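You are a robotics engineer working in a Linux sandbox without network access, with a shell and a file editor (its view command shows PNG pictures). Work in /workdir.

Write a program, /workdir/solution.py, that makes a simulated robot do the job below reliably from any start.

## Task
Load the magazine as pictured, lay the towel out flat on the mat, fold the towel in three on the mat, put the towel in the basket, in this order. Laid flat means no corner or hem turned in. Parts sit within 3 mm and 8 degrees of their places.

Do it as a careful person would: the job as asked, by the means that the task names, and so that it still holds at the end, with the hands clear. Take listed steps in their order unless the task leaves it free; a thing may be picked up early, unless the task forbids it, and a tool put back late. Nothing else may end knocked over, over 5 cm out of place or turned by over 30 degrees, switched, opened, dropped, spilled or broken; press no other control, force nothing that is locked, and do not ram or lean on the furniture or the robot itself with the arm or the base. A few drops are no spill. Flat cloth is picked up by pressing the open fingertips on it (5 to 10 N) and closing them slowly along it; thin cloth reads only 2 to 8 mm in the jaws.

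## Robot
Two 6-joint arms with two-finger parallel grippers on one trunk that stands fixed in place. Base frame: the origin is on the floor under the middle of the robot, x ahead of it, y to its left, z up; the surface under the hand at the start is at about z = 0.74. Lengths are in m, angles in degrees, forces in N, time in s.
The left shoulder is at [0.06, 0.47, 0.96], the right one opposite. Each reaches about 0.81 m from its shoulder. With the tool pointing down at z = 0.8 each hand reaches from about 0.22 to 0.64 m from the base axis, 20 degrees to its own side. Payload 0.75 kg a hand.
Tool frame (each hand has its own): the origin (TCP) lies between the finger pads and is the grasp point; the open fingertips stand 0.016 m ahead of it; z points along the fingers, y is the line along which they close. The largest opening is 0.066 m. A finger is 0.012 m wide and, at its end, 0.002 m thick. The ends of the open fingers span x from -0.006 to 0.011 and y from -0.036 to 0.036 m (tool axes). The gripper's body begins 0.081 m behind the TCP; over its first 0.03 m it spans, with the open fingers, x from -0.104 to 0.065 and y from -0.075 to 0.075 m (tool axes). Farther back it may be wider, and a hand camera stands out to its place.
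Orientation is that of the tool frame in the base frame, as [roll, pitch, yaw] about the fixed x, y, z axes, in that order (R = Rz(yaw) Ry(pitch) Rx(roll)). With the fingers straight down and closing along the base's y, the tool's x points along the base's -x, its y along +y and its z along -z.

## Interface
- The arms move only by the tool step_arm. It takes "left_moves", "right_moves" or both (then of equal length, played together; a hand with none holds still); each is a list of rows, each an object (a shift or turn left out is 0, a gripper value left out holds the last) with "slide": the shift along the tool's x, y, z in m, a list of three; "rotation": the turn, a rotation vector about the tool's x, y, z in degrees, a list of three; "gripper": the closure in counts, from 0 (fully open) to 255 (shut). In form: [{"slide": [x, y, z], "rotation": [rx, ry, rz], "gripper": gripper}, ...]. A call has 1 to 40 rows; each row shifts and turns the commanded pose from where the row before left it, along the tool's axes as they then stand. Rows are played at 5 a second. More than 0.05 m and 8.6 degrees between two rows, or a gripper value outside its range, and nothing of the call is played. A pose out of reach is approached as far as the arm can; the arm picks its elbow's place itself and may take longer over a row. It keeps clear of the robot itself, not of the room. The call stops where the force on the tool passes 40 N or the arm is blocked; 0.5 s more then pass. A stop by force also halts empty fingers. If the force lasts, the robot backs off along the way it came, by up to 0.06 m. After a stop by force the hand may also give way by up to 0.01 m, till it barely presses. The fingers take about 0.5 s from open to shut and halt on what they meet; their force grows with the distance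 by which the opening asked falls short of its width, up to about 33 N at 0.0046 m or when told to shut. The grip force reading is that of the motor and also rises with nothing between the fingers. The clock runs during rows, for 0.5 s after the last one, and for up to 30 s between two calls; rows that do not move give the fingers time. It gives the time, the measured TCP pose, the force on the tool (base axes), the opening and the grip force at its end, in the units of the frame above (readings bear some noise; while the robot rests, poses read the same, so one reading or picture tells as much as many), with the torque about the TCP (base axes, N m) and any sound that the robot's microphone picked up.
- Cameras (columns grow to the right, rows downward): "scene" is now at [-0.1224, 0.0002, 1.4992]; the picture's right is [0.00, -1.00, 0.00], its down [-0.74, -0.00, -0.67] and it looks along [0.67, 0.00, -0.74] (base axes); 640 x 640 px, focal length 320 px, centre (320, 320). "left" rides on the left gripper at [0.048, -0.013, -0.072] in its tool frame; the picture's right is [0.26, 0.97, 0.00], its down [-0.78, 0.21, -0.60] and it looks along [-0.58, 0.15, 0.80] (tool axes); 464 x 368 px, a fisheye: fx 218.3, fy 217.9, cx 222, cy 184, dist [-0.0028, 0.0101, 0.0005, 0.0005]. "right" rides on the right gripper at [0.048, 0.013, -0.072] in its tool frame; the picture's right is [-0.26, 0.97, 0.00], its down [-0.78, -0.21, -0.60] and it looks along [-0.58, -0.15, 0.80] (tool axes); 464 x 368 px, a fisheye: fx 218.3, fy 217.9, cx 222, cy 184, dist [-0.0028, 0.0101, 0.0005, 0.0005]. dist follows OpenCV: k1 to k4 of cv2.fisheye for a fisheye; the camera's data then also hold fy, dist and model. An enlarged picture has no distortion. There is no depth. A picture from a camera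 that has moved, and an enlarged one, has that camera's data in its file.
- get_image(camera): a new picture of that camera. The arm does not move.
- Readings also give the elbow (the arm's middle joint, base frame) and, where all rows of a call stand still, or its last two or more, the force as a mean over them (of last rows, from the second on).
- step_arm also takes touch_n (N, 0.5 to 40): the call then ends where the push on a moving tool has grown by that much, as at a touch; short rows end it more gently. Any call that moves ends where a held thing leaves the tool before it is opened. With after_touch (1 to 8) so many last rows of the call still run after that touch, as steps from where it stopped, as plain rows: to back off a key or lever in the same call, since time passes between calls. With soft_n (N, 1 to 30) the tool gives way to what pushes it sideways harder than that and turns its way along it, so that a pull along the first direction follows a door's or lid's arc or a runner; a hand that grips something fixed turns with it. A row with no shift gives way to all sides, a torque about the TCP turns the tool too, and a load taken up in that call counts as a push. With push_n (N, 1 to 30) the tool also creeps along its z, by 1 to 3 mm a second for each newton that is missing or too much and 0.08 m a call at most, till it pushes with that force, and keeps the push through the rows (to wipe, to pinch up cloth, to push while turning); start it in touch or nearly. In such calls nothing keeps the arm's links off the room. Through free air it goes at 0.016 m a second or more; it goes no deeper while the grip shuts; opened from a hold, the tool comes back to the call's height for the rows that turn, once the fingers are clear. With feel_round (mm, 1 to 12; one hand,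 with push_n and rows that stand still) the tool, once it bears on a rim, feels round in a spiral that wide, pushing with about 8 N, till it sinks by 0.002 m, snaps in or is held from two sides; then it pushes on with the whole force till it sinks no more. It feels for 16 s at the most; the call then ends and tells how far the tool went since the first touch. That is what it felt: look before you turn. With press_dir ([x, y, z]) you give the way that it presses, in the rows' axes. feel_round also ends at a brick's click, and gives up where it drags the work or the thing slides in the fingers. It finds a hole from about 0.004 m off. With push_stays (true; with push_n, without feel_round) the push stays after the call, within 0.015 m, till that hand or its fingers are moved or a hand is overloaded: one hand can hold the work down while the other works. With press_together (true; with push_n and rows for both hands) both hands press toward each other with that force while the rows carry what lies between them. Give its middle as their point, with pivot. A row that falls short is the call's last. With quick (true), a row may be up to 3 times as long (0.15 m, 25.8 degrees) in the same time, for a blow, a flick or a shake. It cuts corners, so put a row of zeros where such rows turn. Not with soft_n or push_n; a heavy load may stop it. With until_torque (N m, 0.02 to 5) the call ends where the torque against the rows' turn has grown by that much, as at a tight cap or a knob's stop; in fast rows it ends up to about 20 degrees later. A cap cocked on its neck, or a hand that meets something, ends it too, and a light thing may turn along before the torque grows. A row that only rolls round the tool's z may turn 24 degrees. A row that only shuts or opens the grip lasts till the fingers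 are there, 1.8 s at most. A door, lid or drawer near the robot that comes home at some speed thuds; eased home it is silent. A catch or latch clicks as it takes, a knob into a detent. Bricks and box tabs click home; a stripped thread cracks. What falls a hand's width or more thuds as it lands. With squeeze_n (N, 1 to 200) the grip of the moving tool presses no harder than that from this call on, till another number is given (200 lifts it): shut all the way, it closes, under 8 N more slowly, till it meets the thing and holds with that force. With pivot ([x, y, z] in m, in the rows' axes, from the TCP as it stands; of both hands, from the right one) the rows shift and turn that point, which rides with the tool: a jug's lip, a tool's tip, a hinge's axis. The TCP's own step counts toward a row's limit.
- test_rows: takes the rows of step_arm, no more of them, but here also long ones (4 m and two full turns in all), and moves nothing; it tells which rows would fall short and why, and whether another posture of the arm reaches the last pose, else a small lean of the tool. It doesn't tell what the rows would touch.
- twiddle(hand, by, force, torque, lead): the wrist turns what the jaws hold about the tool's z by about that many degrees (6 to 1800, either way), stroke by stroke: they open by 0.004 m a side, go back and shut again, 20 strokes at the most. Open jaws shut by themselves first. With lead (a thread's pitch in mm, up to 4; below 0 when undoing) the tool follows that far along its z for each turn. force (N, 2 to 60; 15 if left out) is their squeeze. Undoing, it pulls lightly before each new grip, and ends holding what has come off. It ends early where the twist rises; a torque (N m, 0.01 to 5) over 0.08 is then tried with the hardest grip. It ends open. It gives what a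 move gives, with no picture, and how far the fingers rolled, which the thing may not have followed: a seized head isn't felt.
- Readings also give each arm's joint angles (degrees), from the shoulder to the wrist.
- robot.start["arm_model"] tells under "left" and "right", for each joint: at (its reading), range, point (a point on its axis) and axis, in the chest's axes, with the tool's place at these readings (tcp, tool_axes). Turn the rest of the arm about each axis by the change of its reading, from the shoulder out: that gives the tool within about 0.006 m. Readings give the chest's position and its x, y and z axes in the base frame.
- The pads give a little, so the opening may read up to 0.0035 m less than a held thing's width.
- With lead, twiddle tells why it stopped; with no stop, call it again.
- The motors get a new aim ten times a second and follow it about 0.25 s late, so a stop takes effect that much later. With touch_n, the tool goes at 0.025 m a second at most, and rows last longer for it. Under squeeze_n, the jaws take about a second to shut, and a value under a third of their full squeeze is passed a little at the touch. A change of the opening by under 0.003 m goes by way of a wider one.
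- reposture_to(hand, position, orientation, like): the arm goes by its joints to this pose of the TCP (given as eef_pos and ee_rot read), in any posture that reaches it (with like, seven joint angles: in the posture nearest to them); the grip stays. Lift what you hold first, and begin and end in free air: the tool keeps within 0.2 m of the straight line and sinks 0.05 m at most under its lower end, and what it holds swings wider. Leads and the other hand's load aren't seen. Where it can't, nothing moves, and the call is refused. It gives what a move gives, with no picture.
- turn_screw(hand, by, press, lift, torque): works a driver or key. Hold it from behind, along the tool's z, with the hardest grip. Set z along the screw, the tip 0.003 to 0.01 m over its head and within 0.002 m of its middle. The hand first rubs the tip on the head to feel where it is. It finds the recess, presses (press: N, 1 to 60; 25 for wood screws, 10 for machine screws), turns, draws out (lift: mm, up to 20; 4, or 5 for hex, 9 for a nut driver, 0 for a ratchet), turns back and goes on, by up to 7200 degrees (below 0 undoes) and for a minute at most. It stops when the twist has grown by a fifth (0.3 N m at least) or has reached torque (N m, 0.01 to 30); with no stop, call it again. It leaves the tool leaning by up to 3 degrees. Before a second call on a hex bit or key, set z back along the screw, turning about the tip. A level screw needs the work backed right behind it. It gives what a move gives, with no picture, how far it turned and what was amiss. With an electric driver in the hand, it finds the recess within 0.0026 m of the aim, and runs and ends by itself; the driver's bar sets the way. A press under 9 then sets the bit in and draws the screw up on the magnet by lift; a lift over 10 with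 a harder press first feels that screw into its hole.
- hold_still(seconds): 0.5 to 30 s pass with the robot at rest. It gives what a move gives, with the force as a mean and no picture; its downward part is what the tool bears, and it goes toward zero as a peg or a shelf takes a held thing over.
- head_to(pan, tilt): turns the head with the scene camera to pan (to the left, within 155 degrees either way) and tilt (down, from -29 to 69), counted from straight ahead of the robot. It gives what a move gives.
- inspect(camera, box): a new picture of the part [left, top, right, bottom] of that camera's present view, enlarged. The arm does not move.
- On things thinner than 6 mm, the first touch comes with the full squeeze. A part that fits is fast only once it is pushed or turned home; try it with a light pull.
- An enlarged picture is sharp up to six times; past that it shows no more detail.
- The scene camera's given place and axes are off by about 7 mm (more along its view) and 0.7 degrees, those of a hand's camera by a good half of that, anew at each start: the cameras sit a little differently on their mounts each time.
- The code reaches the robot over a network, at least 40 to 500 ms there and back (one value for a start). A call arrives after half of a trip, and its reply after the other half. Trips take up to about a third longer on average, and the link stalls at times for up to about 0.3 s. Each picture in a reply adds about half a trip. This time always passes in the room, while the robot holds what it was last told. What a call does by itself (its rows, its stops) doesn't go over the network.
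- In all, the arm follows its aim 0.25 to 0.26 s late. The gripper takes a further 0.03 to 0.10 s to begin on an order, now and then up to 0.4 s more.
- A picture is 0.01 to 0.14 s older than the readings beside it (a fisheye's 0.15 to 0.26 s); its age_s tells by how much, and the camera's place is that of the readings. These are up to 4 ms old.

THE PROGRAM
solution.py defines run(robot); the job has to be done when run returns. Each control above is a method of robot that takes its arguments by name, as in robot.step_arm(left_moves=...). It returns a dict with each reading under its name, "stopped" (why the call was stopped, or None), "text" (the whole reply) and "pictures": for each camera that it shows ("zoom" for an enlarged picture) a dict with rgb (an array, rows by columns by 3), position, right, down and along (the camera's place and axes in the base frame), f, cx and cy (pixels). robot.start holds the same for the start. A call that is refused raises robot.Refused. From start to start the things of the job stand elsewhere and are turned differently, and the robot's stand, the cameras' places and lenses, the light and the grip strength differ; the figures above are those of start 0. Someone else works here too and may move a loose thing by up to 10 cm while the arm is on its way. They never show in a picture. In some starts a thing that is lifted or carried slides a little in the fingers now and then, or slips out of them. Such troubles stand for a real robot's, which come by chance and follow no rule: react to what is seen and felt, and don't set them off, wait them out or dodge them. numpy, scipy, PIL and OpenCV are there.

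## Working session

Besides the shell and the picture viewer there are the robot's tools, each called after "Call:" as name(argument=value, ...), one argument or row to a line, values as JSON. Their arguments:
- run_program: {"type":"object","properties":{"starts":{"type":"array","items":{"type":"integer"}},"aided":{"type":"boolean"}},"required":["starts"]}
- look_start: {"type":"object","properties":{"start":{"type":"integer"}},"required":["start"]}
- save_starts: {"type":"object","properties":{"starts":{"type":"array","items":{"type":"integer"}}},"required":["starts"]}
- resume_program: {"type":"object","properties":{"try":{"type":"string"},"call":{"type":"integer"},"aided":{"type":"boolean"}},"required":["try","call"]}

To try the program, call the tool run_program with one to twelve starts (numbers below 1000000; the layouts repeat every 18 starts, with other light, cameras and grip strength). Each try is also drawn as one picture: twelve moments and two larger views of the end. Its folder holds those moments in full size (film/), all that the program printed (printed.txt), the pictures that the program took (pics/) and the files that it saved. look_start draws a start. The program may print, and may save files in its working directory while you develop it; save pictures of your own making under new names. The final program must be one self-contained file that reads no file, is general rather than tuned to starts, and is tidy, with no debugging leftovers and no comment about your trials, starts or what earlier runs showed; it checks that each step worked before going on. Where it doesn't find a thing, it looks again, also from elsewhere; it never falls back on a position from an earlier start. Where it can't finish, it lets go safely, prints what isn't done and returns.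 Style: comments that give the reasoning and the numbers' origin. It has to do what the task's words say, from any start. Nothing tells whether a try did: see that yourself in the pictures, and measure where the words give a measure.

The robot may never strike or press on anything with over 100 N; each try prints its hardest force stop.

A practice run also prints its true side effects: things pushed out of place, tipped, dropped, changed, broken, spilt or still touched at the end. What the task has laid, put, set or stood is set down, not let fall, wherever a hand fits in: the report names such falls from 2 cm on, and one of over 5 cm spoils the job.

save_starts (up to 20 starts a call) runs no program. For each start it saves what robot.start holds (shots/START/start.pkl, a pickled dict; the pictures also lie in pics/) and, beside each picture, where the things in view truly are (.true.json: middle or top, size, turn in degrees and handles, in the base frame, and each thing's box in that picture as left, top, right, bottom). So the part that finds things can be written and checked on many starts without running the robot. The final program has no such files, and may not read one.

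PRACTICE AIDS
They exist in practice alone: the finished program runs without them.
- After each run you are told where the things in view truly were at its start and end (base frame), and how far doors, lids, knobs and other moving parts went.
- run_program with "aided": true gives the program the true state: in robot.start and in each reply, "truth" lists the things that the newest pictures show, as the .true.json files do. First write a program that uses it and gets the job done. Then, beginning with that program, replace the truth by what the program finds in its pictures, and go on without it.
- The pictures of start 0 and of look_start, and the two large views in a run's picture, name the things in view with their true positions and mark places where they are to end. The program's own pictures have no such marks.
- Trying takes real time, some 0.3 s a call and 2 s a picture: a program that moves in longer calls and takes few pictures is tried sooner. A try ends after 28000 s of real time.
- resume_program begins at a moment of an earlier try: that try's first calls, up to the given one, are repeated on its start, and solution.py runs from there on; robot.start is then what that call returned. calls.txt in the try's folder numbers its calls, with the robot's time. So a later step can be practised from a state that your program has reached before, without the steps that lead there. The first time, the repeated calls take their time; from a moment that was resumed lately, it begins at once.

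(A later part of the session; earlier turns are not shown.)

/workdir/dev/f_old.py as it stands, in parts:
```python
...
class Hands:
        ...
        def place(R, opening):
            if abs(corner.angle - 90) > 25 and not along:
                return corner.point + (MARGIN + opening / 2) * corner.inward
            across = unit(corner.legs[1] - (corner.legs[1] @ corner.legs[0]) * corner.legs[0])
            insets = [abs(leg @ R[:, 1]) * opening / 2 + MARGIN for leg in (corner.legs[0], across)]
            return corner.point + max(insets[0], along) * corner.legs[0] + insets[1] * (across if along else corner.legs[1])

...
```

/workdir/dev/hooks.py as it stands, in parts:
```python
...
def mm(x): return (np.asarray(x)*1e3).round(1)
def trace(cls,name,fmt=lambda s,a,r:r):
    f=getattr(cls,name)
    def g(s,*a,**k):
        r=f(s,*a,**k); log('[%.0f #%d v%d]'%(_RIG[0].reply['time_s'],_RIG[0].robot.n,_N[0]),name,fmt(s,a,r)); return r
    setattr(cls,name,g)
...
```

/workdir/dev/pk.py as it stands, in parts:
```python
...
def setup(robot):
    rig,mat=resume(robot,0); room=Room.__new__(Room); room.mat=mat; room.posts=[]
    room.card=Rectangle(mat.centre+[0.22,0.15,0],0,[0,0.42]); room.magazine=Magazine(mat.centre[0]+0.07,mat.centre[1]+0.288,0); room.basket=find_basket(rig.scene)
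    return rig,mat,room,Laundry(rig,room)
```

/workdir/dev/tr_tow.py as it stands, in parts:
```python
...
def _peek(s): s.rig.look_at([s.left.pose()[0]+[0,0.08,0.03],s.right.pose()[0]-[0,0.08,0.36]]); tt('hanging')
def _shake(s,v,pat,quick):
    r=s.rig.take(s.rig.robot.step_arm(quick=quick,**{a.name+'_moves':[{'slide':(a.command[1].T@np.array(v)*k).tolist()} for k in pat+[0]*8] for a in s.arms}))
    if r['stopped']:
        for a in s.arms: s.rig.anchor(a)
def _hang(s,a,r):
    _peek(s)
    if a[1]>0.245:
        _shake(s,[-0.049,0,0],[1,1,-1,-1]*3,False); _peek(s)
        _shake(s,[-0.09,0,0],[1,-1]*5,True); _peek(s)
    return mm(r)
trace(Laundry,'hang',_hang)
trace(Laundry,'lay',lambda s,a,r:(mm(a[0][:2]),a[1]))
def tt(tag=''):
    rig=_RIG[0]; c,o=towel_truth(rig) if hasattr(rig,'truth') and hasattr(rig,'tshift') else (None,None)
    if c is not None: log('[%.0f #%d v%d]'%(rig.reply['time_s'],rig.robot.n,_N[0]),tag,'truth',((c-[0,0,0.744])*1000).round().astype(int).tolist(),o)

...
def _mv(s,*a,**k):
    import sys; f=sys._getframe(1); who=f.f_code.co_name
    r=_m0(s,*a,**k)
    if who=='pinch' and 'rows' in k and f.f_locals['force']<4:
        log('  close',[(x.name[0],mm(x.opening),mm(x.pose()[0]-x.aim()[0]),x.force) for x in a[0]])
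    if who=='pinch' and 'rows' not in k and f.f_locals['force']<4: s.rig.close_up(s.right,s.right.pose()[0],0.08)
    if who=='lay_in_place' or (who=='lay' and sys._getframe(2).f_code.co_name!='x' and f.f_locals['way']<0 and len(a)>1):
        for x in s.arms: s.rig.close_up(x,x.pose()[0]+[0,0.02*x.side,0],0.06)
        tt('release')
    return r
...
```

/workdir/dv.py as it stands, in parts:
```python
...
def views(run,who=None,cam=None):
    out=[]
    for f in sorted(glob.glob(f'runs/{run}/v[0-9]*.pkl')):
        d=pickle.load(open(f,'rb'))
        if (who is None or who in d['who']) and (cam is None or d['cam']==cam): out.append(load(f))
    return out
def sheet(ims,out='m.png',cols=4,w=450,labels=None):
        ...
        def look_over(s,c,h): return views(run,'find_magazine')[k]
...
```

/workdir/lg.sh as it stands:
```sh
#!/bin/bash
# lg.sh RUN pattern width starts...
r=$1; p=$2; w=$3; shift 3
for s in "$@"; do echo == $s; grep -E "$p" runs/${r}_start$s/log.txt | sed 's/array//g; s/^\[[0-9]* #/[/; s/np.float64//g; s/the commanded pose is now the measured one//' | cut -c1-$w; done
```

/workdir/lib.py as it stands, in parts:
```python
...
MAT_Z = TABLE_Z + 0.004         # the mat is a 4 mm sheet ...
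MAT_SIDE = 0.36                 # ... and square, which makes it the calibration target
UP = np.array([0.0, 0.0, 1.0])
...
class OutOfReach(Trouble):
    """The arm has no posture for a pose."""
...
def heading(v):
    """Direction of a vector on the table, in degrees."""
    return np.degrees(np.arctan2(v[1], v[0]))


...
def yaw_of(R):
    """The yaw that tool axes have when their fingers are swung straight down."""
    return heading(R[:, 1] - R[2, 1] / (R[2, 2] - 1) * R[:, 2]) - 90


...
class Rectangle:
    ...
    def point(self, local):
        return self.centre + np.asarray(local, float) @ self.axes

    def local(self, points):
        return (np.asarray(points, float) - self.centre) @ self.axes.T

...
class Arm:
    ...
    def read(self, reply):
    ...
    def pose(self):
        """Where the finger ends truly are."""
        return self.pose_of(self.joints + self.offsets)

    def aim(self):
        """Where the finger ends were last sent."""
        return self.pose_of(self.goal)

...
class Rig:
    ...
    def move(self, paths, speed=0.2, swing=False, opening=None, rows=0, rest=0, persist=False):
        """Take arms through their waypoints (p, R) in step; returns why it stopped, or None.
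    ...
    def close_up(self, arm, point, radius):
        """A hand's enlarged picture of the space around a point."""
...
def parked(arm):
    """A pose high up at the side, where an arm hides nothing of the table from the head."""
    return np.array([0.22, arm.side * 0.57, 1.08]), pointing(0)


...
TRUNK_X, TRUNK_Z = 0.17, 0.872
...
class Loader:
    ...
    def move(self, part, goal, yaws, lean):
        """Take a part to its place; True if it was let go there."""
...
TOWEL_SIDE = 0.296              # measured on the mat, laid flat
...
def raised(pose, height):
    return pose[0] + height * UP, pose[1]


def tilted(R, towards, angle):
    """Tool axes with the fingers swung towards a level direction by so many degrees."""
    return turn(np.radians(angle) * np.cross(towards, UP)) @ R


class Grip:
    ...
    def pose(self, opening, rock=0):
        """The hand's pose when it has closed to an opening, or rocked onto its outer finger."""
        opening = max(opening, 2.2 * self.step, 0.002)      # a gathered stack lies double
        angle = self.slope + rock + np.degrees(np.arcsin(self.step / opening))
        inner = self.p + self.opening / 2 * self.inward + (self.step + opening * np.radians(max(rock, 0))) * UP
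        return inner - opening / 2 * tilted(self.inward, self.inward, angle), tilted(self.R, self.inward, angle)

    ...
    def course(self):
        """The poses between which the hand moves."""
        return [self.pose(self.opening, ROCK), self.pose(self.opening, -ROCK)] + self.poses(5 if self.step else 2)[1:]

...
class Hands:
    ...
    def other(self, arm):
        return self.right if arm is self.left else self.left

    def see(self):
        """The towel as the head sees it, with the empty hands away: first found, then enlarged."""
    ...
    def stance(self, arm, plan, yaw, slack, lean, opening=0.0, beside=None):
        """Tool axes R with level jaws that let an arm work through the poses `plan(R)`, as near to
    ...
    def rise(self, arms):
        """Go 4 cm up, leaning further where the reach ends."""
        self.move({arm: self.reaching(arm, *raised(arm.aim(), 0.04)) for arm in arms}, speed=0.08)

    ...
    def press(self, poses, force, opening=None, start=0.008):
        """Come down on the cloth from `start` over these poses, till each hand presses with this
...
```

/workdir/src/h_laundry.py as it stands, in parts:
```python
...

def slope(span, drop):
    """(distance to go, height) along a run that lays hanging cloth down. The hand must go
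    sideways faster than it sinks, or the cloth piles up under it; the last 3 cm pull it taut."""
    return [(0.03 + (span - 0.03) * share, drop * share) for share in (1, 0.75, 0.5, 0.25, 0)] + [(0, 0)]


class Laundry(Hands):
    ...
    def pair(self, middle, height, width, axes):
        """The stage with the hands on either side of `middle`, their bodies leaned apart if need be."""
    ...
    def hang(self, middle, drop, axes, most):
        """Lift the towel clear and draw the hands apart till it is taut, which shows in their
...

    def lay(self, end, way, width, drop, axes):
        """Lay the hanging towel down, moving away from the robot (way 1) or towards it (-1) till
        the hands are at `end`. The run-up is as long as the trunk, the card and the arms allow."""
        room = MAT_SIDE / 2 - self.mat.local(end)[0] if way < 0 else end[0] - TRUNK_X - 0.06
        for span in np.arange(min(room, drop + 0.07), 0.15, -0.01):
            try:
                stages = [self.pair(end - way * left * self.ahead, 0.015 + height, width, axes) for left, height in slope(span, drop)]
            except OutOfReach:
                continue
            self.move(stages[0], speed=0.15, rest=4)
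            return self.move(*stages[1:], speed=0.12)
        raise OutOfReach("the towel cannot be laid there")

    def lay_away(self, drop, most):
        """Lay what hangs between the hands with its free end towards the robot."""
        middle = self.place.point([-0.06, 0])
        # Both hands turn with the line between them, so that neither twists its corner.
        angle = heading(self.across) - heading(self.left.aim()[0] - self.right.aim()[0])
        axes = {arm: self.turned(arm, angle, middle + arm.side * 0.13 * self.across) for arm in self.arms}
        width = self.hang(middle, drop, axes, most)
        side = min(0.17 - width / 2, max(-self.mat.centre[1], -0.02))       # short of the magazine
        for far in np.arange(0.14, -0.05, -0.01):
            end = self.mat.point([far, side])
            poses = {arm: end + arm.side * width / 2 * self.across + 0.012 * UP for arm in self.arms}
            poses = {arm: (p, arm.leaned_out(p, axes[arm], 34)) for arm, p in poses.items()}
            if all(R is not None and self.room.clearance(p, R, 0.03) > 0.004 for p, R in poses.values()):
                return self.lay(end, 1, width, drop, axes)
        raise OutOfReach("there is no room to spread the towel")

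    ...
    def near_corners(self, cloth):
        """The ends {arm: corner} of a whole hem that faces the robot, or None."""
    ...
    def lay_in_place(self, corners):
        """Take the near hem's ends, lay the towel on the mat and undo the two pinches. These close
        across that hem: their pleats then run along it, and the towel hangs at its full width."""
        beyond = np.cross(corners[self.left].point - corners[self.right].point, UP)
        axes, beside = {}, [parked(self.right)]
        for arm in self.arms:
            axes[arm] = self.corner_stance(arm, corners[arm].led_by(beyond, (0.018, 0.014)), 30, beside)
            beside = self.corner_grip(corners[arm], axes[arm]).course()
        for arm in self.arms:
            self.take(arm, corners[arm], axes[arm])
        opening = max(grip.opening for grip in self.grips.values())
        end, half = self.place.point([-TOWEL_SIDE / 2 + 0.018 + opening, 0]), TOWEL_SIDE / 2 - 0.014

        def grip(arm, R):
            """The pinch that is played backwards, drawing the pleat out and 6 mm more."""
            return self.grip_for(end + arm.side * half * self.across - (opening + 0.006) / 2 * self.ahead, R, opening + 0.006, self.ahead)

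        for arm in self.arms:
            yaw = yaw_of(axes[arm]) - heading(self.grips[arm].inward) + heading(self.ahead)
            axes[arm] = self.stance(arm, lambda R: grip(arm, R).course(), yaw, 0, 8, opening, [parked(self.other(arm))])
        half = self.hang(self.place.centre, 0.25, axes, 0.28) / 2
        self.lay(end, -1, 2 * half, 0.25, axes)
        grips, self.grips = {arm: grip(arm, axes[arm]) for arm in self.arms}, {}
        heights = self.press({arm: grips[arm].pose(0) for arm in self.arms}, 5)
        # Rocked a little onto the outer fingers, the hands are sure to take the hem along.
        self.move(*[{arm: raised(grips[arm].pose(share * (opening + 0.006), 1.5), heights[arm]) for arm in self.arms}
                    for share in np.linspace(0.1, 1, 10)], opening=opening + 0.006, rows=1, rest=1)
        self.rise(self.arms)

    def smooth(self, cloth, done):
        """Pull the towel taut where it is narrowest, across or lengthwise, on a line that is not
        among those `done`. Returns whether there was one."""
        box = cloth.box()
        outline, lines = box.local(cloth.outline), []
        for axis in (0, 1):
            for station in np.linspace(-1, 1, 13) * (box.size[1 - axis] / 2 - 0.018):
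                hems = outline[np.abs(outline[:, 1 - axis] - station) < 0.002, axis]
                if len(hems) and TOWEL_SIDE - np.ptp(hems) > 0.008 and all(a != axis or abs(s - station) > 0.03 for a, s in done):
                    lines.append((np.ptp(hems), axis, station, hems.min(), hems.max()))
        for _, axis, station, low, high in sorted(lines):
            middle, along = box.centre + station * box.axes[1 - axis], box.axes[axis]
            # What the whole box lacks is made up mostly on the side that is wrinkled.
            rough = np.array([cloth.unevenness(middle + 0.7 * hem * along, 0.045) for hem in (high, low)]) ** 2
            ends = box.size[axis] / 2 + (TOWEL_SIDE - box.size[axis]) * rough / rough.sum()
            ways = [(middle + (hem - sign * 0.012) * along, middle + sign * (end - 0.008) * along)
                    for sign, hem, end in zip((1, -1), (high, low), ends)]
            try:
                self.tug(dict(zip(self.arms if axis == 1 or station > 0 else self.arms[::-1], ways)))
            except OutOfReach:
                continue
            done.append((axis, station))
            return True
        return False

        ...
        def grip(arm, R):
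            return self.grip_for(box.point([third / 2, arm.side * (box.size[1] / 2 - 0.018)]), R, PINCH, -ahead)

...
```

View /workdir/m.png

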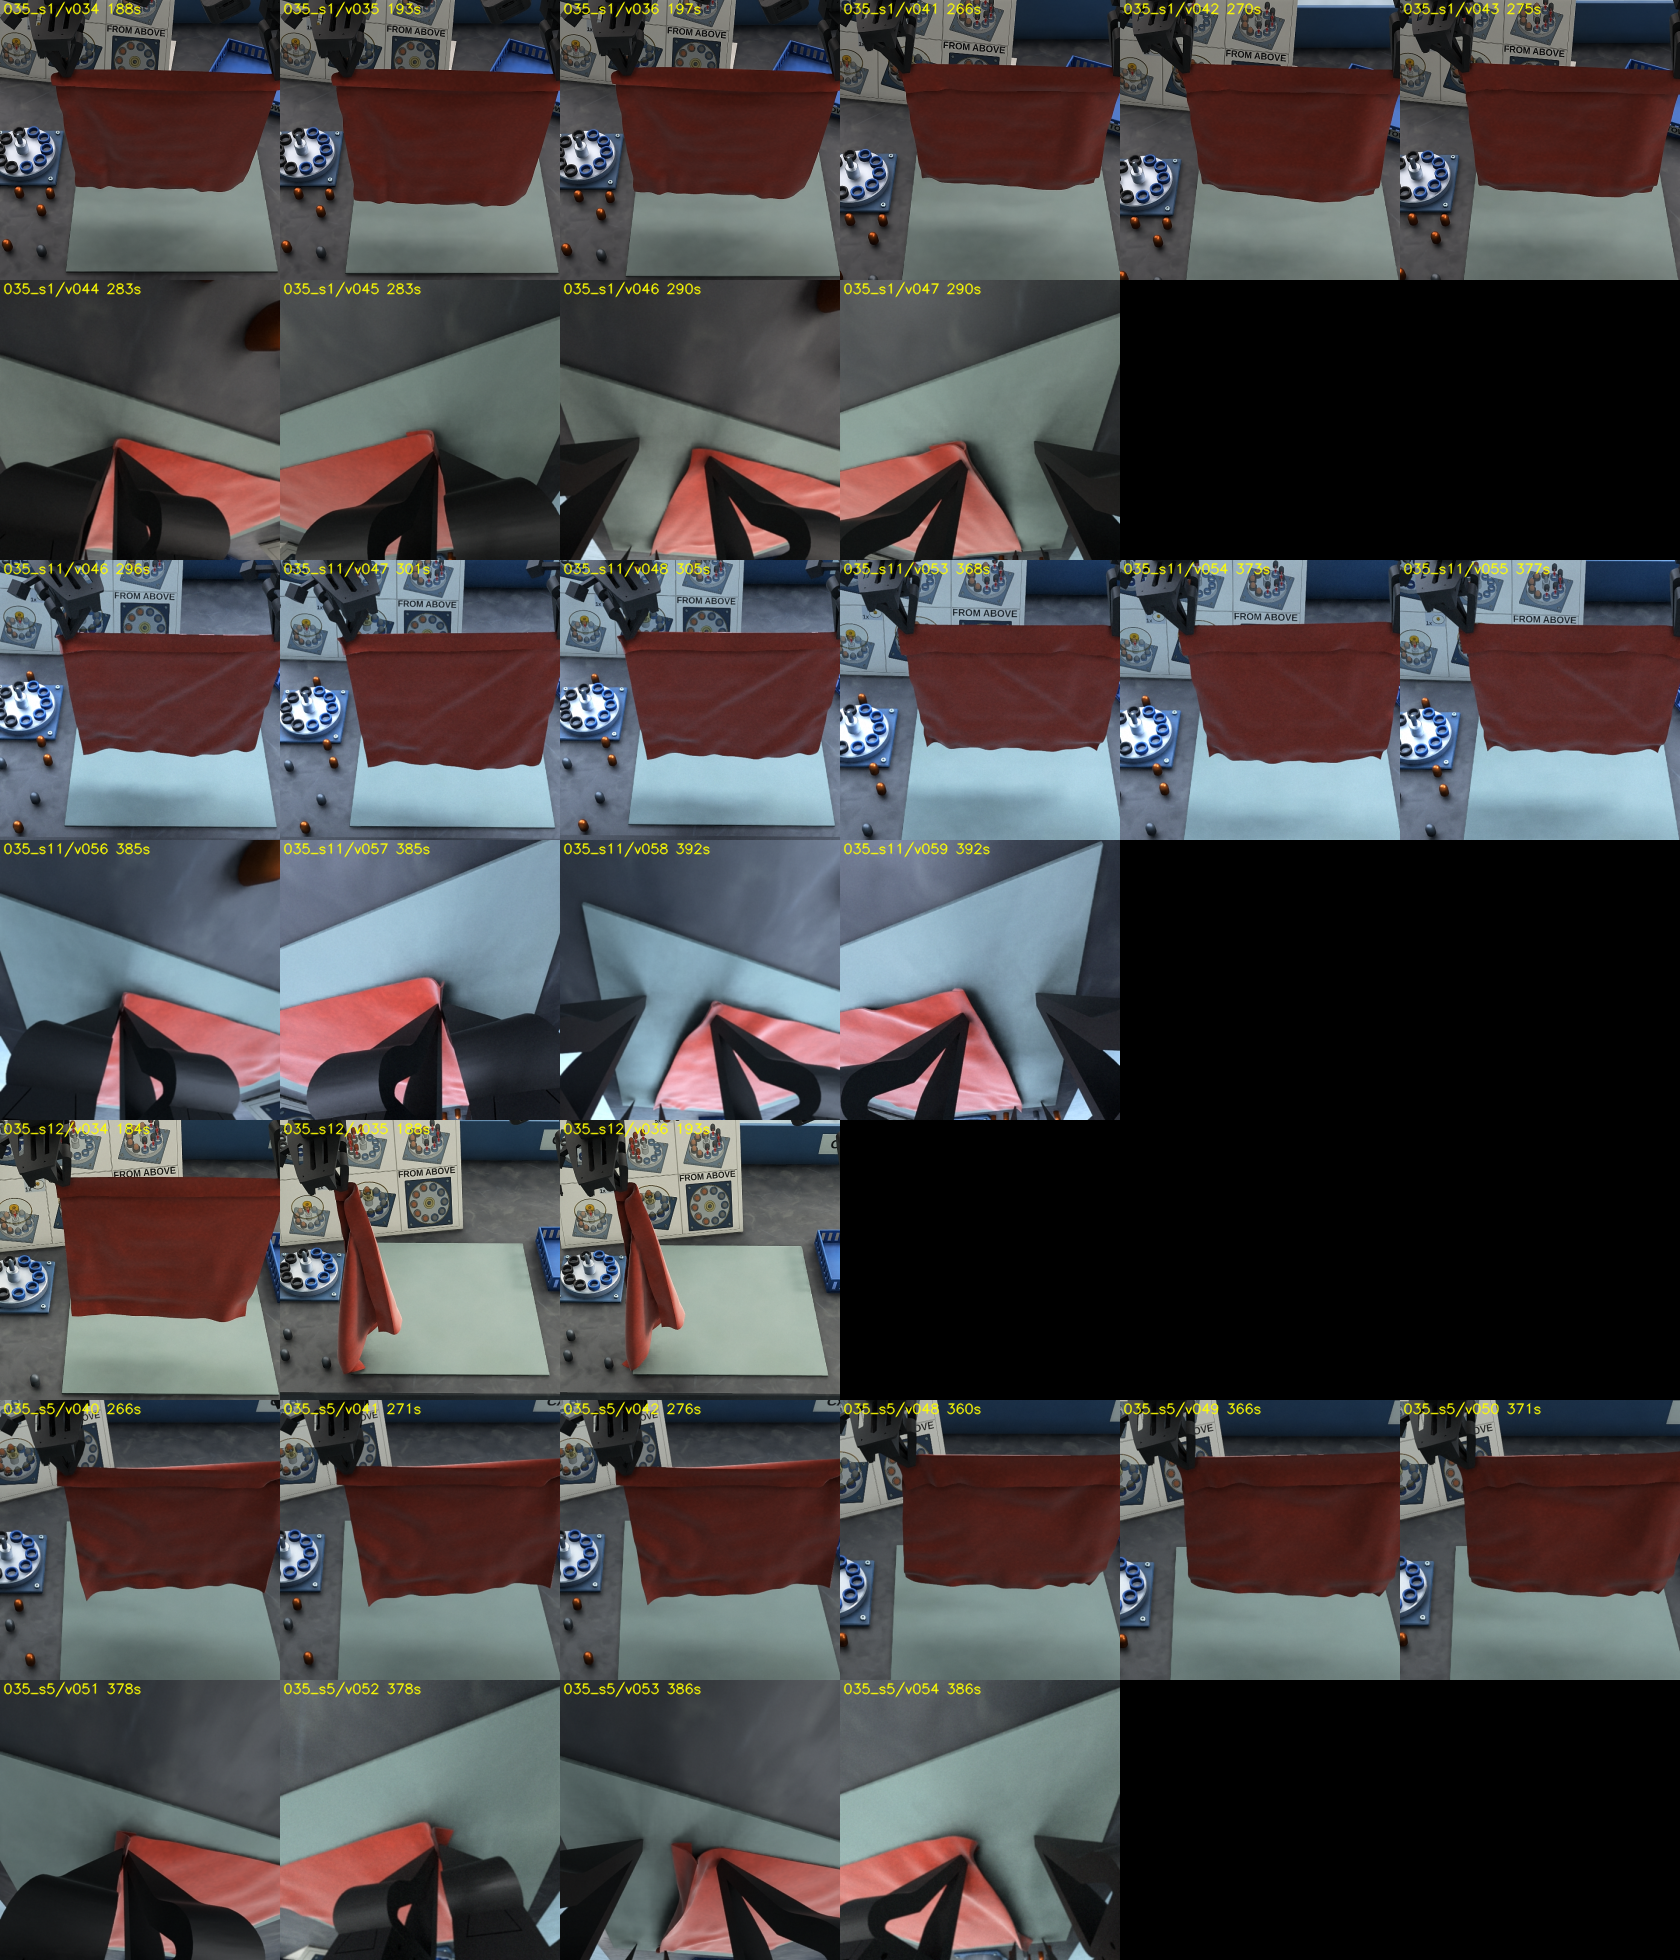

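```bash
cd /workdir && cp -r src src_035 && cat mkstate.py dev/pk.py; python3 - <<'E'
s=open('src/h_laundry.py').read()
old=s[s.index("    def lay(self, end"):s.index("    def lay_away(")]
new='''    def lay(self, end, way, width, drop, axes, last_axes=None):
        """Lay the hanging towel down, moving away from the robot (way 1) or towards it (-1) till
        the hands are at `end`. The run-up is as long as the trunk, the card and the arms allow."""
        room = MAT_SIDE / 2 - self.mat.local(end)[0] if way < 0 else end[0] - TRUNK_X - 0.06
        for span in np.arange(min(room, drop + 0.07), 0.15, -0.01):
            try:
                stages = [self.pair(end - way * left * self.ahead, end[2] - MAT_Z + height, width, last_axes if last_axes and height < 0.3 * drop else axes)
                          for left, height in slope(span, drop + 0.015 + MAT_Z - end[2])]
            except OutOfReach:
                continue
            self.move(stages[0], speed=0.15, rest=4)
            return self.move(*stages[1:], speed=0.12)
        raise OutOfReach("the towel cannot be laid there")

'''
s=s.replace(old,new)
s=s.replace("return self.lay(end, 1, width, drop, axes)","return self.lay(end + 0.015 * UP, 1, width, drop, axes)")
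old=s[s.index("        for arm in self.arms:\n            yaw = yaw_of(axes[arm]) - heading(self.grips"):s.index("    def smooth(")]
new='''        def landing(arm, R):
            """With the fingers pointing at the robot, the hem that hangs from them lands outwards."""
            return grip(arm, R).pose(0)[0], tilted(R, -self.ahead, TILT)

        for arm in self.arms:
            yaw = yaw_of(axes[arm]) - heading(self.grips[arm].inward) + heading(self.ahead)
            axes[arm] = self.stance(arm, lambda R: [landing(arm, R)] + grip(arm, R).course()[::-1], yaw, 0, 8, opening / 2, [parked(self.other(arm))])
        half = self.hang(self.place.centre, 0.25, axes, 0.28) / 2
        self.lay(end - BACK * self.ahead + 0.028 * UP, -1, 2 * half, 0.25, axes, {arm: landing(arm, axes[arm])[1] for arm in self.arms})
        self.move({arm: raised(landing(arm, axes[arm]), 0.002) for arm in self.arms}, speed=0.04, rest=1)
        grips, self.grips = {arm: grip(arm, axes[arm]) for arm in self.arms}, {}
        heights = self.press({arm: grips[arm].pose(0) for arm in self.arms}, 5, start=0.002)
        # Rocked a little onto the outer fingers, the hands are sure to take the hem along.
        self.move(*[{arm: raised(grips[arm].pose(share * (opening + 0.006), 1.5), heights[arm]) for arm in self.arms}
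                    for share in np.linspace(0.1, 1, 10)], opening=opening + 0.006, rows=1, rest=1)
        poses = {arm: raised(grips[arm].pose(opening + 0.006, 10), heights[arm] / 2) for arm in self.arms}
        self.move(poses, {arm: (p - DRAG * self.ahead, R) for arm, (p, R) in poses.items()}, speed=0.03, rest=1)
        self.rise(self.arms)

'''
s=s.replace(old,new).replace("def slope(span, drop):","TILT, BACK, DRAG = 40, 0.008, 0.02\n\n\ndef slope(span, drop):")
open('src/h_laundry.py','w').write(s)
t=open('dev/tr_tow.py').read()
a=t.index('def _shake'); b=t.index("trace(Laundry,'hang'")
t=t[:a]+"def _hang(s,a,r):\n    _peek(s); return mm(r)\n"+t[b:]
t=t.replace("""        for x in s.arms: s.rig.close_up(x,x.pose()[0]+[0,0.02*x.side,0],0.06)
        tt('release')""","""        for x in s.arms: s.rig.close_up(x,x.pose()[0]+[0,0.02*x.side,0],0.06)
        s.rig.look_over(s.place.centre,0.2); tt('release')""")
open('dev/tr_tow.py','w').write(t)
E
cat > dev/e25.py <<'E'
def main(robot):
    rig,mat,room,H=setup(robot)
    cl=H.see(); H.lay_in_place(H.near_corners(cl)); H.see()
E
python3 mkstate.py 035_start1 > dev/st.py; ./build.sh dev/st.py dev/tr_tow.py dev/pk.py dev/e25.py; ./mk.sh 300 | grep -v '\[\]'
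```

```text
import sys,pickle,zlib,base64
from dv import *
run=sys.argv[1]; s=int(run.split('start')[1])
st=pickle.load(open(f'shots/{s%18}/start.pkl','rb'))
print('STATE=%r'%base64.b64encode(zlib.compress(pickle.dumps((state(run),st['arm_model'],np.array([t for t in start_truth(s) if t['name']=='mat'][0]['top']))))))
def peek(rig,*arms,head=True):
    for a in arms:
        p=a.pose()[0]; rig.close_up(a,p,0.05)
    if head: rig.look_over(at_height((rig.left.pose()[0]+rig.right.pose()[0])/2,0.745),0.17)
    tt()
X=np.array([1.,0,0]); Y=np.array([0,1.,0])
def setup(robot):
    rig,mat=resume(robot,0); room=Room.__new__(Room); room.mat=mat; room.posts=[]
    room.card=Rectangle(mat.centre+[0.22,0.15,0],0,[0,0.42]); room.magazine=Magazine(mat.centre[0]+0.07,mat.centre[1]+0.288,0); room.basket=find_basket(rig.scene)
    return rig,mat,room,Laundry(rig,room)
2 [ 0.47  -0.175] open 112/2 place 51/1 smooth 30/0 smooth 29/1 fold 43/1 stow 52/1 ["place: the left hand cannot get at the towel ['lay_in_place', 'stance']", 'sing r hover']
12 [ 0.57  -0.075] open 112/1 place 47/1 smooth 29/0 smooth 30/1 fold 43/1 stow 47/0 ["place: the left hand cannot get at the towel ['lay_in_place', 'stance']"]
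```

Call:
resume_program(
  try="035_start1",
  call=126,
  aided=true,
)

```text
start 1: the program ran to its end; ended at 305 s after 62 calls; force stops 0; side effects: none; picture: runs/036_start1/film.png
truly, at the start (base frame, m): plain weld tip middle [0.4, 0.258, 0.751], turned 65.0 degrees; plain weld tip middle [0.288, 0.26, 0.751], turned 141.0 degrees; plain weld tip middle [0.398, 0.2, 0.751], turned -165.0 degrees; plain weld tip middle [0.334, 0.504, 0.751], turned -12.0 degrees; plain weld tip middle [0.36, 0.211, 0.751], turned 131.0 degrees; coated weld tip middle [0.41, 0.502, 0.751], turned 39.0 degrees; coated weld tip middle [0.351, 0.316, 0.751], turned 142.0 degrees; coated weld tip middle [0.31, 0.56, 0.751], turned -12.0 degrees; coated weld tip middle [0.367, 0.451, 0.751], turned 69.0 degrees; coated weld tip middle [0.277, 0.199, 0.751], turned 178.0 degrees; magazine cover middle [0.528, 0.396, 0.75], turned -57.0 degrees; towel middle [0.36, -0.33, 0.757], its own corners [[0.392, -0.277, 0.755], [0.42, -0.413, 0.741], [0.398, -0.365, 0.764], [0.282, -0.239, 0.741]], 28% lying open; mat top [0.42, -0.025, 0.744], turned -90.0 degrees; basket top [0.679, -0.298, 0.744], turned -115.0 degrees
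truly, at the end (base frame, m): plain weld tip middle [0.4, 0.258, 0.751], turned 65.0 degrees; plain weld tip middle [0.288, 0.26, 0.751], turned 141.0 degrees; plain weld tip middle [0.398, 0.2, 0.751], turned -165.0 degrees; plain weld tip middle [0.334, 0.504, 0.751], turned -12.0 degrees; plain weld tip middle [0.36, 0.211, 0.751], turned 131.0 degrees; coated weld tip middle [0.41, 0.502, 0.751], turned 39.0 degrees; coated weld tip middle [0.351, 0.316, 0.751], turned 142.0 degrees; coated weld tip middle [0.31, 0.56, 0.751], turned -12.0 degrees; coated weld tip middle [0.367, 0.451, 0.751], turned 69.0 degrees; coated weld tip middle [0.277, 0.199, 0.751], turned 178.0 degrees; magazine cover middle [0.528, 0.396, 0.75], turned -57.0 degrees; towel middle [0.402, -0.022, 0.746], its own corners [[0.546, 0.128, 0.745], [0.255, 0.108, 0.745], [0.255, -0.159, 0.745], [0.55, -0.168, 0.745]], 95% lying open; mat top [0.42, -0.025, 0.744], turned -90.0 degrees; basket top [0.679, -0.298, 0.744], turned -115.0 degrees
wall 374
```

```bash
cd /workdir; ./lg.sh 036 "release|see|press" 200 1; python3 - <<'E'
from dv import *
V=[v for v in views('036_start1') if ('_mv' in v.who or 'see' in v.who and 'look' not in v.who)]
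sheet(V[1:],cols=6,w=300)
E
```

```text
== 1
[5 v3] see area 0.90 box [443.6  10. ] [274.  298.6] -3 [([269., 294., 270., 292.]), ([280., 283.])](301,-125) 90° 296/273 d-0.10 | (317,164) 90° 274/200 d-0.10 | (586,148) 88° 248/249 d0.81 | (571,-1
[12 v4] press [('l', (-3.0), (4.7), (15.0))]
[23 v5] press [('r', (-4.3), (5.6), (17.3))]
[37 v9] release truth [[563, 111, 1], [308, 108, 3], [311, -182, 10], [560, -184, 1]] 0.82
[41 v12] release truth [[563, 111, 1], [307, 106, 1], [308, -178, 1], [560, -184, 1]] 0.81
[44 v12] press [('l', (-3.5), (5.5), (15.7)), ('r', (-3.8), (5.6), (13.1))]
[48 v15] release truth [[562, 112, 1], [268, 97, 1], [269, -173, 1], [560, -184, 1]] 0.92
[52 v18] release truth [[544, 116, 1], [251, 95, 1], [252, -172, 1], [548, -180, 1]] 0.96
[59 v20] see area 0.94 box [401.  -32.4] [296.7 299.3] -0 [([287., 295., 294., 275.]), ([289., 286.])](252,-171) 85° 31/62 d0.38 | (252,96) 62° 4/28 d0.67 | (544,114) 89° 141/274 d-0.07 | (546,-180) 9
```

View /workdir/m.png

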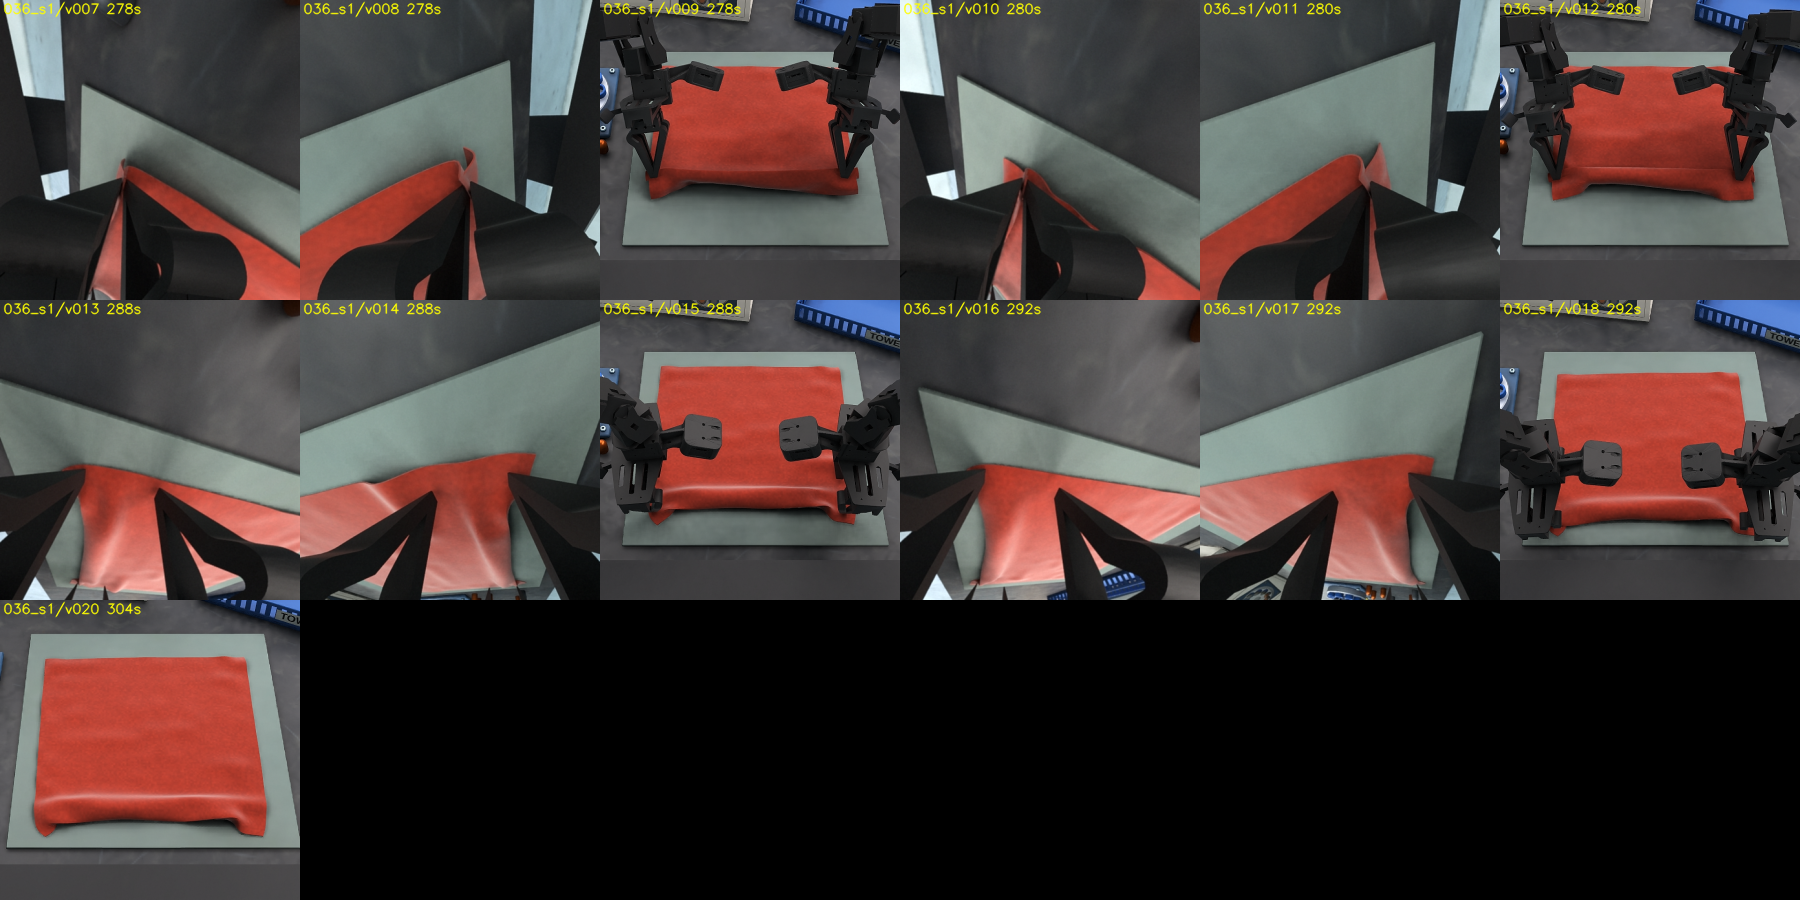

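```bash
cd /workdir && cat > solution.py <<'E'
import time
def run(robot):
    t=time.time(); robot.hold_still(seconds=8); print(round(t)%10000, round(time.time())%10000, robot.start['time_s'])
E
```

```text
(no output)
```

Call:
resume_program(
  try="035_start1",
  call=126,
)

```text
start 1: the program ran to its end; ended at 231 s after 1 calls; force stops 0; side effects: none; picture: runs/037_start1/film.png
truly, at the start (base frame, m): plain weld tip middle [0.4, 0.258, 0.751], turned 65.0 degrees; plain weld tip middle [0.288, 0.26, 0.751], turned 141.0 degrees; plain weld tip middle [0.398, 0.2, 0.751], turned -165.0 degrees; plain weld tip middle [0.334, 0.504, 0.751], turned -12.0 degrees; plain weld tip middle [0.36, 0.211, 0.751], turned 131.0 degrees; coated weld tip middle [0.41, 0.502, 0.751], turned 39.0 degrees; coated weld tip middle [0.351, 0.316, 0.751], turned 142.0 degrees; coated weld tip middle [0.31, 0.56, 0.751], turned -12.0 degrees; coated weld tip middle [0.367, 0.451, 0.751], turned 69.0 degrees; coated weld tip middle [0.277, 0.199, 0.751], turned 178.0 degrees; magazine cover middle [0.528, 0.396, 0.75], turned -57.0 degrees; towel middle [0.36, -0.33, 0.757], its own corners [[0.392, -0.277, 0.755], [0.42, -0.413, 0.741], [0.398, -0.365, 0.764], [0.282, -0.239, 0.741]], 28% lying open; mat top [0.42, -0.025, 0.744], turned -90.0 degrees; basket top [0.679, -0.298, 0.744], turned -115.0 degrees
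truly, at the end (base frame, m): plain weld tip middle [0.4, 0.258, 0.751], turned 65.0 degrees; plain weld tip middle [0.288, 0.26, 0.751], turned 141.0 degrees; plain weld tip middle [0.398, 0.2, 0.751], turned -165.0 degrees; plain weld tip middle [0.334, 0.504, 0.751], turned -12.0 degrees; plain weld tip middle [0.36, 0.211, 0.751], turned 131.0 degrees; coated weld tip middle [0.41, 0.502, 0.751], turned 39.0 degrees; coated weld tip middle [0.351, 0.316, 0.751], turned 142.0 degrees; coated weld tip middle [0.31, 0.56, 0.751], turned -12.0 degrees; coated weld tip middle [0.367, 0.451, 0.751], turned 69.0 degrees; coated weld tip middle [0.277, 0.199, 0.751], turned 178.0 degrees; magazine cover middle [0.528, 0.396, 0.75], turned -57.0 degrees; towel middle [0.454, 0.021, 0.745], its own corners [[0.558, 0.158, 0.765], [0.322, 0.178, 0.741], [0.304, -0.115, 0.745], [0.54, -0.131, 0.752]], 90% lying open; mat top [0.42, -0.025, 0.744], turned -90.0 degrees; basket top [0.679, -0.298, 0.744], turned -115.0 degrees
5614 5626 221.9
```

Call:
resume_program(
  try="035_start1",
  call=126,
)

```text
start 1: the program ran to its end; ended at 231 s after 1 calls; force stops 0; side effects: none; picture: runs/038_start1/film.png
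truly, at the start (base frame, m): plain weld tip middle [0.4, 0.258, 0.751], turned 65.0 degrees; plain weld tip middle [0.288, 0.26, 0.751], turned 141.0 degrees; plain weld tip middle [0.398, 0.2, 0.751], turned -165.0 degrees; plain weld tip middle [0.334, 0.504, 0.751], turned -12.0 degrees; plain weld tip middle [0.36, 0.211, 0.751], turned 131.0 degrees; coated weld tip middle [0.41, 0.502, 0.751], turned 39.0 degrees; coated weld tip middle [0.351, 0.316, 0.751], turned 142.0 degrees; coated weld tip middle [0.31, 0.56, 0.751], turned -12.0 degrees; coated weld tip middle [0.367, 0.451, 0.751], turned 69.0 degrees; coated weld tip middle [0.277, 0.199, 0.751], turned 178.0 degrees; magazine cover middle [0.528, 0.396, 0.75], turned -57.0 degrees; towel middle [0.36, -0.33, 0.757], its own corners [[0.392, -0.277, 0.755], [0.42, -0.413, 0.741], [0.398, -0.365, 0.764], [0.282, -0.239, 0.741]], 28% lying open; mat top [0.42, -0.025, 0.744], turned -90.0 degrees; basket top [0.679, -0.298, 0.744], turned -115.0 degrees
truly, at the end (base frame, m): plain weld tip middle [0.4, 0.258, 0.751], turned 65.0 degrees; plain weld tip middle [0.288, 0.26, 0.751], turned 141.0 degrees; plain weld tip middle [0.398, 0.2, 0.751], turned -165.0 degrees; plain weld tip middle [0.334, 0.504, 0.751], turned -12.0 degrees; plain weld tip middle [0.36, 0.211, 0.751], turned 131.0 degrees; coated weld tip middle [0.41, 0.502, 0.751], turned 39.0 degrees; coated weld tip middle [0.351, 0.316, 0.751], turned 142.0 degrees; coated weld tip middle [0.31, 0.56, 0.751], turned -12.0 degrees; coated weld tip middle [0.367, 0.451, 0.751], turned 69.0 degrees; coated weld tip middle [0.277, 0.199, 0.751], turned 178.0 degrees; magazine cover middle [0.528, 0.396, 0.75], turned -57.0 degrees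; towel middle [0.454, 0.021, 0.745], its own corners [[0.558, 0.158, 0.765], [0.322, 0.178, 0.741], [0.304, -0.115, 0.745], [0.54, -0.131, 0.752]], 90% lying open; mat top [0.42, -0.025, 0.744], turned -90.0 degrees; basket top [0.679, -0.298, 0.744], turned -115.0 degrees
5676 5685 221.9
```

```bash
cd /workdir && python3 - <<'E'
s=open('src/h_laundry.py').read()
s=s.replace("TILT, BACK, DRAG = 40, 0.008, 0.02","TILT, BACK, SPREAD, MARGIN, SIDE = 35, 0.008, 0.006, 0.011, 0.017")
s=s.replace("def lay(self, end, way, width, drop, axes, last_axes=None):","def lay(self, end, way, width, drop, axes):").replace("last_axes if last_axes and height < 0.3 * drop else axes","axes")
s=s.replace("(0.018, 0.014)), 30, beside)","(MARGIN, SIDE)), 30, beside)").replace("-TOWEL_SIDE / 2 + 0.018 + opening, 0]), TOWEL_SIDE / 2 - 0.014","-TOWEL_SIDE / 2 + MARGIN + opening, 0]), TOWEL_SIDE / 2 - SIDE")
old=s[s.index("        self.lay(end - BACK"):s.index("    def smooth(")]
new='''        self.lay(end - BACK * self.ahead + 0.024 * UP, -1, 2 * half, 0.25, axes)
        self.move({arm: raised(landing(arm, axes[arm]), 0.001) for arm in self.arms}, speed=0.04, rest=1)
        grips, self.grips = {arm: grip(arm, axes[arm]) for arm in self.arms}, {}
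        heights = self.press({arm: grips[arm].pose(0) for arm in self.arms}, 6, start=0.001)
        # Rocked a little onto the outer fingers, the hands are sure to take the hem along.
        def stage(share):
            poses = {arm: raised(grips[arm].pose(share * (opening + 0.006), 1), heights[arm]) for arm in self.arms}
            return {arm: (p + arm.side * SPREAD * min(2 * share, 1) * self.across, R) for arm, (p, R) in poses.items()}
        self.move(*map(stage, np.linspace(0.1, 1, 10)), opening=opening + 0.006, rows=1, rest=1)
        self.rise(self.arms)

'''
s=s.replace(old,new); open('src/h_laundry.py','w').write(s)
t=open('dev/tr_tow.py').read()
t=t.replace("""        for x in s.arms: s.rig.close_up(x,x.pose()[0]+[0,0.02*x.side,0],0.06)
        s.rig.look_over(s.place.centre,0.2); tt('release')""","""        s.rig.look_over(s.place.point([-0.1,0]),0.17); tt('release'+str([(mm(x.pose()[0]).round(),mm(x.pose()[0]-x.aim()[0]).round()) for x in s.arms]))""")
open('dev/tr_tow.py','w').write(t)
E
cat > dev/e25.py <<'E'
def main(robot):
    rig,mat,room,H=setup(robot)
    H.lay_in_place(H.near_corners(H.see())); cl=H.see()
    if cl.share<0.965: H.smooth(cl,[]); H.see()
E
./build.sh dev/st.py dev/tr_tow.py dev/pk.py dev/e25.py; python3 mock.py 1
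```

```text
1 [ 0.42  -0.025] open 112/1 place 70/1 smooth 29/0 smooth 29/0 fold 40/1 stow 50/0 []
```

Call:
resume_program(
  try="035_start1",
  call=126,
  aided=true,
)

```text
start 1: the program ran to its end; ended at 339 s after 72 calls; force stops 0; side effects: none; picture: runs/039_start1/film.png
truly, at the start (base frame, m): plain weld tip middle [0.4, 0.258, 0.751], turned 65.0 degrees; plain weld tip middle [0.288, 0.26, 0.751], turned 141.0 degrees; plain weld tip middle [0.398, 0.2, 0.751], turned -165.0 degrees; plain weld tip middle [0.334, 0.504, 0.751], turned -12.0 degrees; plain weld tip middle [0.36, 0.211, 0.751], turned 131.0 degrees; coated weld tip middle [0.41, 0.502, 0.751], turned 39.0 degrees; coated weld tip middle [0.351, 0.316, 0.751], turned 142.0 degrees; coated weld tip middle [0.31, 0.56, 0.751], turned -12.0 degrees; coated weld tip middle [0.367, 0.451, 0.751], turned 69.0 degrees; coated weld tip middle [0.277, 0.199, 0.751], turned 178.0 degrees; magazine cover middle [0.528, 0.396, 0.75], turned -57.0 degrees; towel middle [0.36, -0.33, 0.757], its own corners [[0.392, -0.277, 0.755], [0.42, -0.413, 0.741], [0.398, -0.365, 0.764], [0.282, -0.239, 0.741]], 28% lying open; mat top [0.42, -0.025, 0.744], turned -90.0 degrees; basket top [0.679, -0.298, 0.744], turned -115.0 degrees
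truly, at the end (base frame, m): plain weld tip middle [0.4, 0.258, 0.751], turned 65.0 degrees; plain weld tip middle [0.288, 0.26, 0.751], turned 141.0 degrees; plain weld tip middle [0.398, 0.2, 0.751], turned -165.0 degrees; plain weld tip middle [0.334, 0.504, 0.751], turned -12.0 degrees; plain weld tip middle [0.36, 0.211, 0.751], turned 131.0 degrees; coated weld tip middle [0.41, 0.502, 0.751], turned 39.0 degrees; coated weld tip middle [0.351, 0.316, 0.751], turned 142.0 degrees; coated weld tip middle [0.31, 0.56, 0.751], turned -12.0 degrees; coated weld tip middle [0.367, 0.451, 0.751], turned 69.0 degrees; coated weld tip middle [0.277, 0.199, 0.751], turned 178.0 degrees; magazine cover middle [0.528, 0.396, 0.75], turned -57.0 degrees; towel middle [0.413, -0.013, 0.746], its own corners [[0.551, 0.139, 0.745], [0.293, 0.125, 0.745], [0.28, -0.165, 0.745], [0.569, -0.149, 0.746]], 95% lying open; mat top [0.42, -0.025, 0.744], turned -90.0 degrees; basket top [0.679, -0.298, 0.744], turned -115.0 degrees
wall 287
```

```bash
cd /workdir; ./lg.sh 039 "release|see|press|tug" 250 1; python3 - <<'E'
from dv import *
V=[v for v in views('039_start1') if ('_mv' in v.who or 'see' in v.who and 'look' not in v.who)]
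sheet(V[1:],cols=3,w=500)
E
```

```text
== 1
[5 v3] see area 0.90 box [443.9  10. ] [274.6 298.5] -3 [([270., 294., 271., 291.]), ([280., 284.])](301,-125) 90° 295/273 d-0.10 | (317,165) 89° 274/295 d-0.10 | (586,148) 88° 4/248 d0.95 | (572,-144) 80° 275/69 d0.62
[11 v4] press [('l', (-2.7), (3.8), (14.5))]
[22 v5] press [('r', (-4.7), (6.2), (15.5))]
[34 v7] release[(([321., 104., 767.]), ([ 0.,  1., -1.])), (([ 321., -159.,  769.]), ([0., 2., 1.]))] truth [[558, 129, 1], [337, 111, 1], [310, -181, 13], [572, -164, 2]] 0.85
[36 v8] release[(([328., 101., 752.]), ([-0., -2.,  3.])), (([ 326., -160.,  753.]), ([-2.,  2.,  4.]))] truth [[557, 129, 1], [329, 110, 1], [313, -181, 6], [571, -164, 2]] 0.85
[39 v8] press [('l', (-4.3), (4.4), (12.0)), ('r', (-4.3), (6.2), (15.3))]
[41 v9] release[(([310., 108., 750.]), ([ 8., -2.,  5.])), (([ 306., -165.,  750.]), ([4., 3., 6.]))] truth [[554, 130, 1], [294, 113, 0], [279, -182, 0], [569, -163, 2]] 0.96
[48 v11] see area 0.94 box [417.  -23.4] [294.5 299.7] 2 [([277., 294., 290., 293.]), ([292., 285.])](277,-176) 82° 81/261 d0.18 | (276,115) 88° 127/177 d0.12 | (554,129) 87° 78/276 d-0.05 | (568,-163) 89° 294/299 d-0.04
[57 v11] press [('r', (-1.8), (3.3), (6.4)), ('l', (-2.2), (3.1), (9.3))]
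[63 v11] tug ([[([550.1, -17.6]), ([556.2, -17.4])], [([303. , -28.3]), ([276.5, -29.5])]], None)
[69 v13] see area 0.94 box [417.4 -24.6] [293.1 296.2] 2 [([272., 288., 290., 291.]), ([287., 283.])](277,-175) 83° 79/291 d0.21 | (277,114) 91° 180/148 d0.33 | (548,126) 88° 83/274 d-0.05 | (567,-161) 90° 293/142 d-0.04
```

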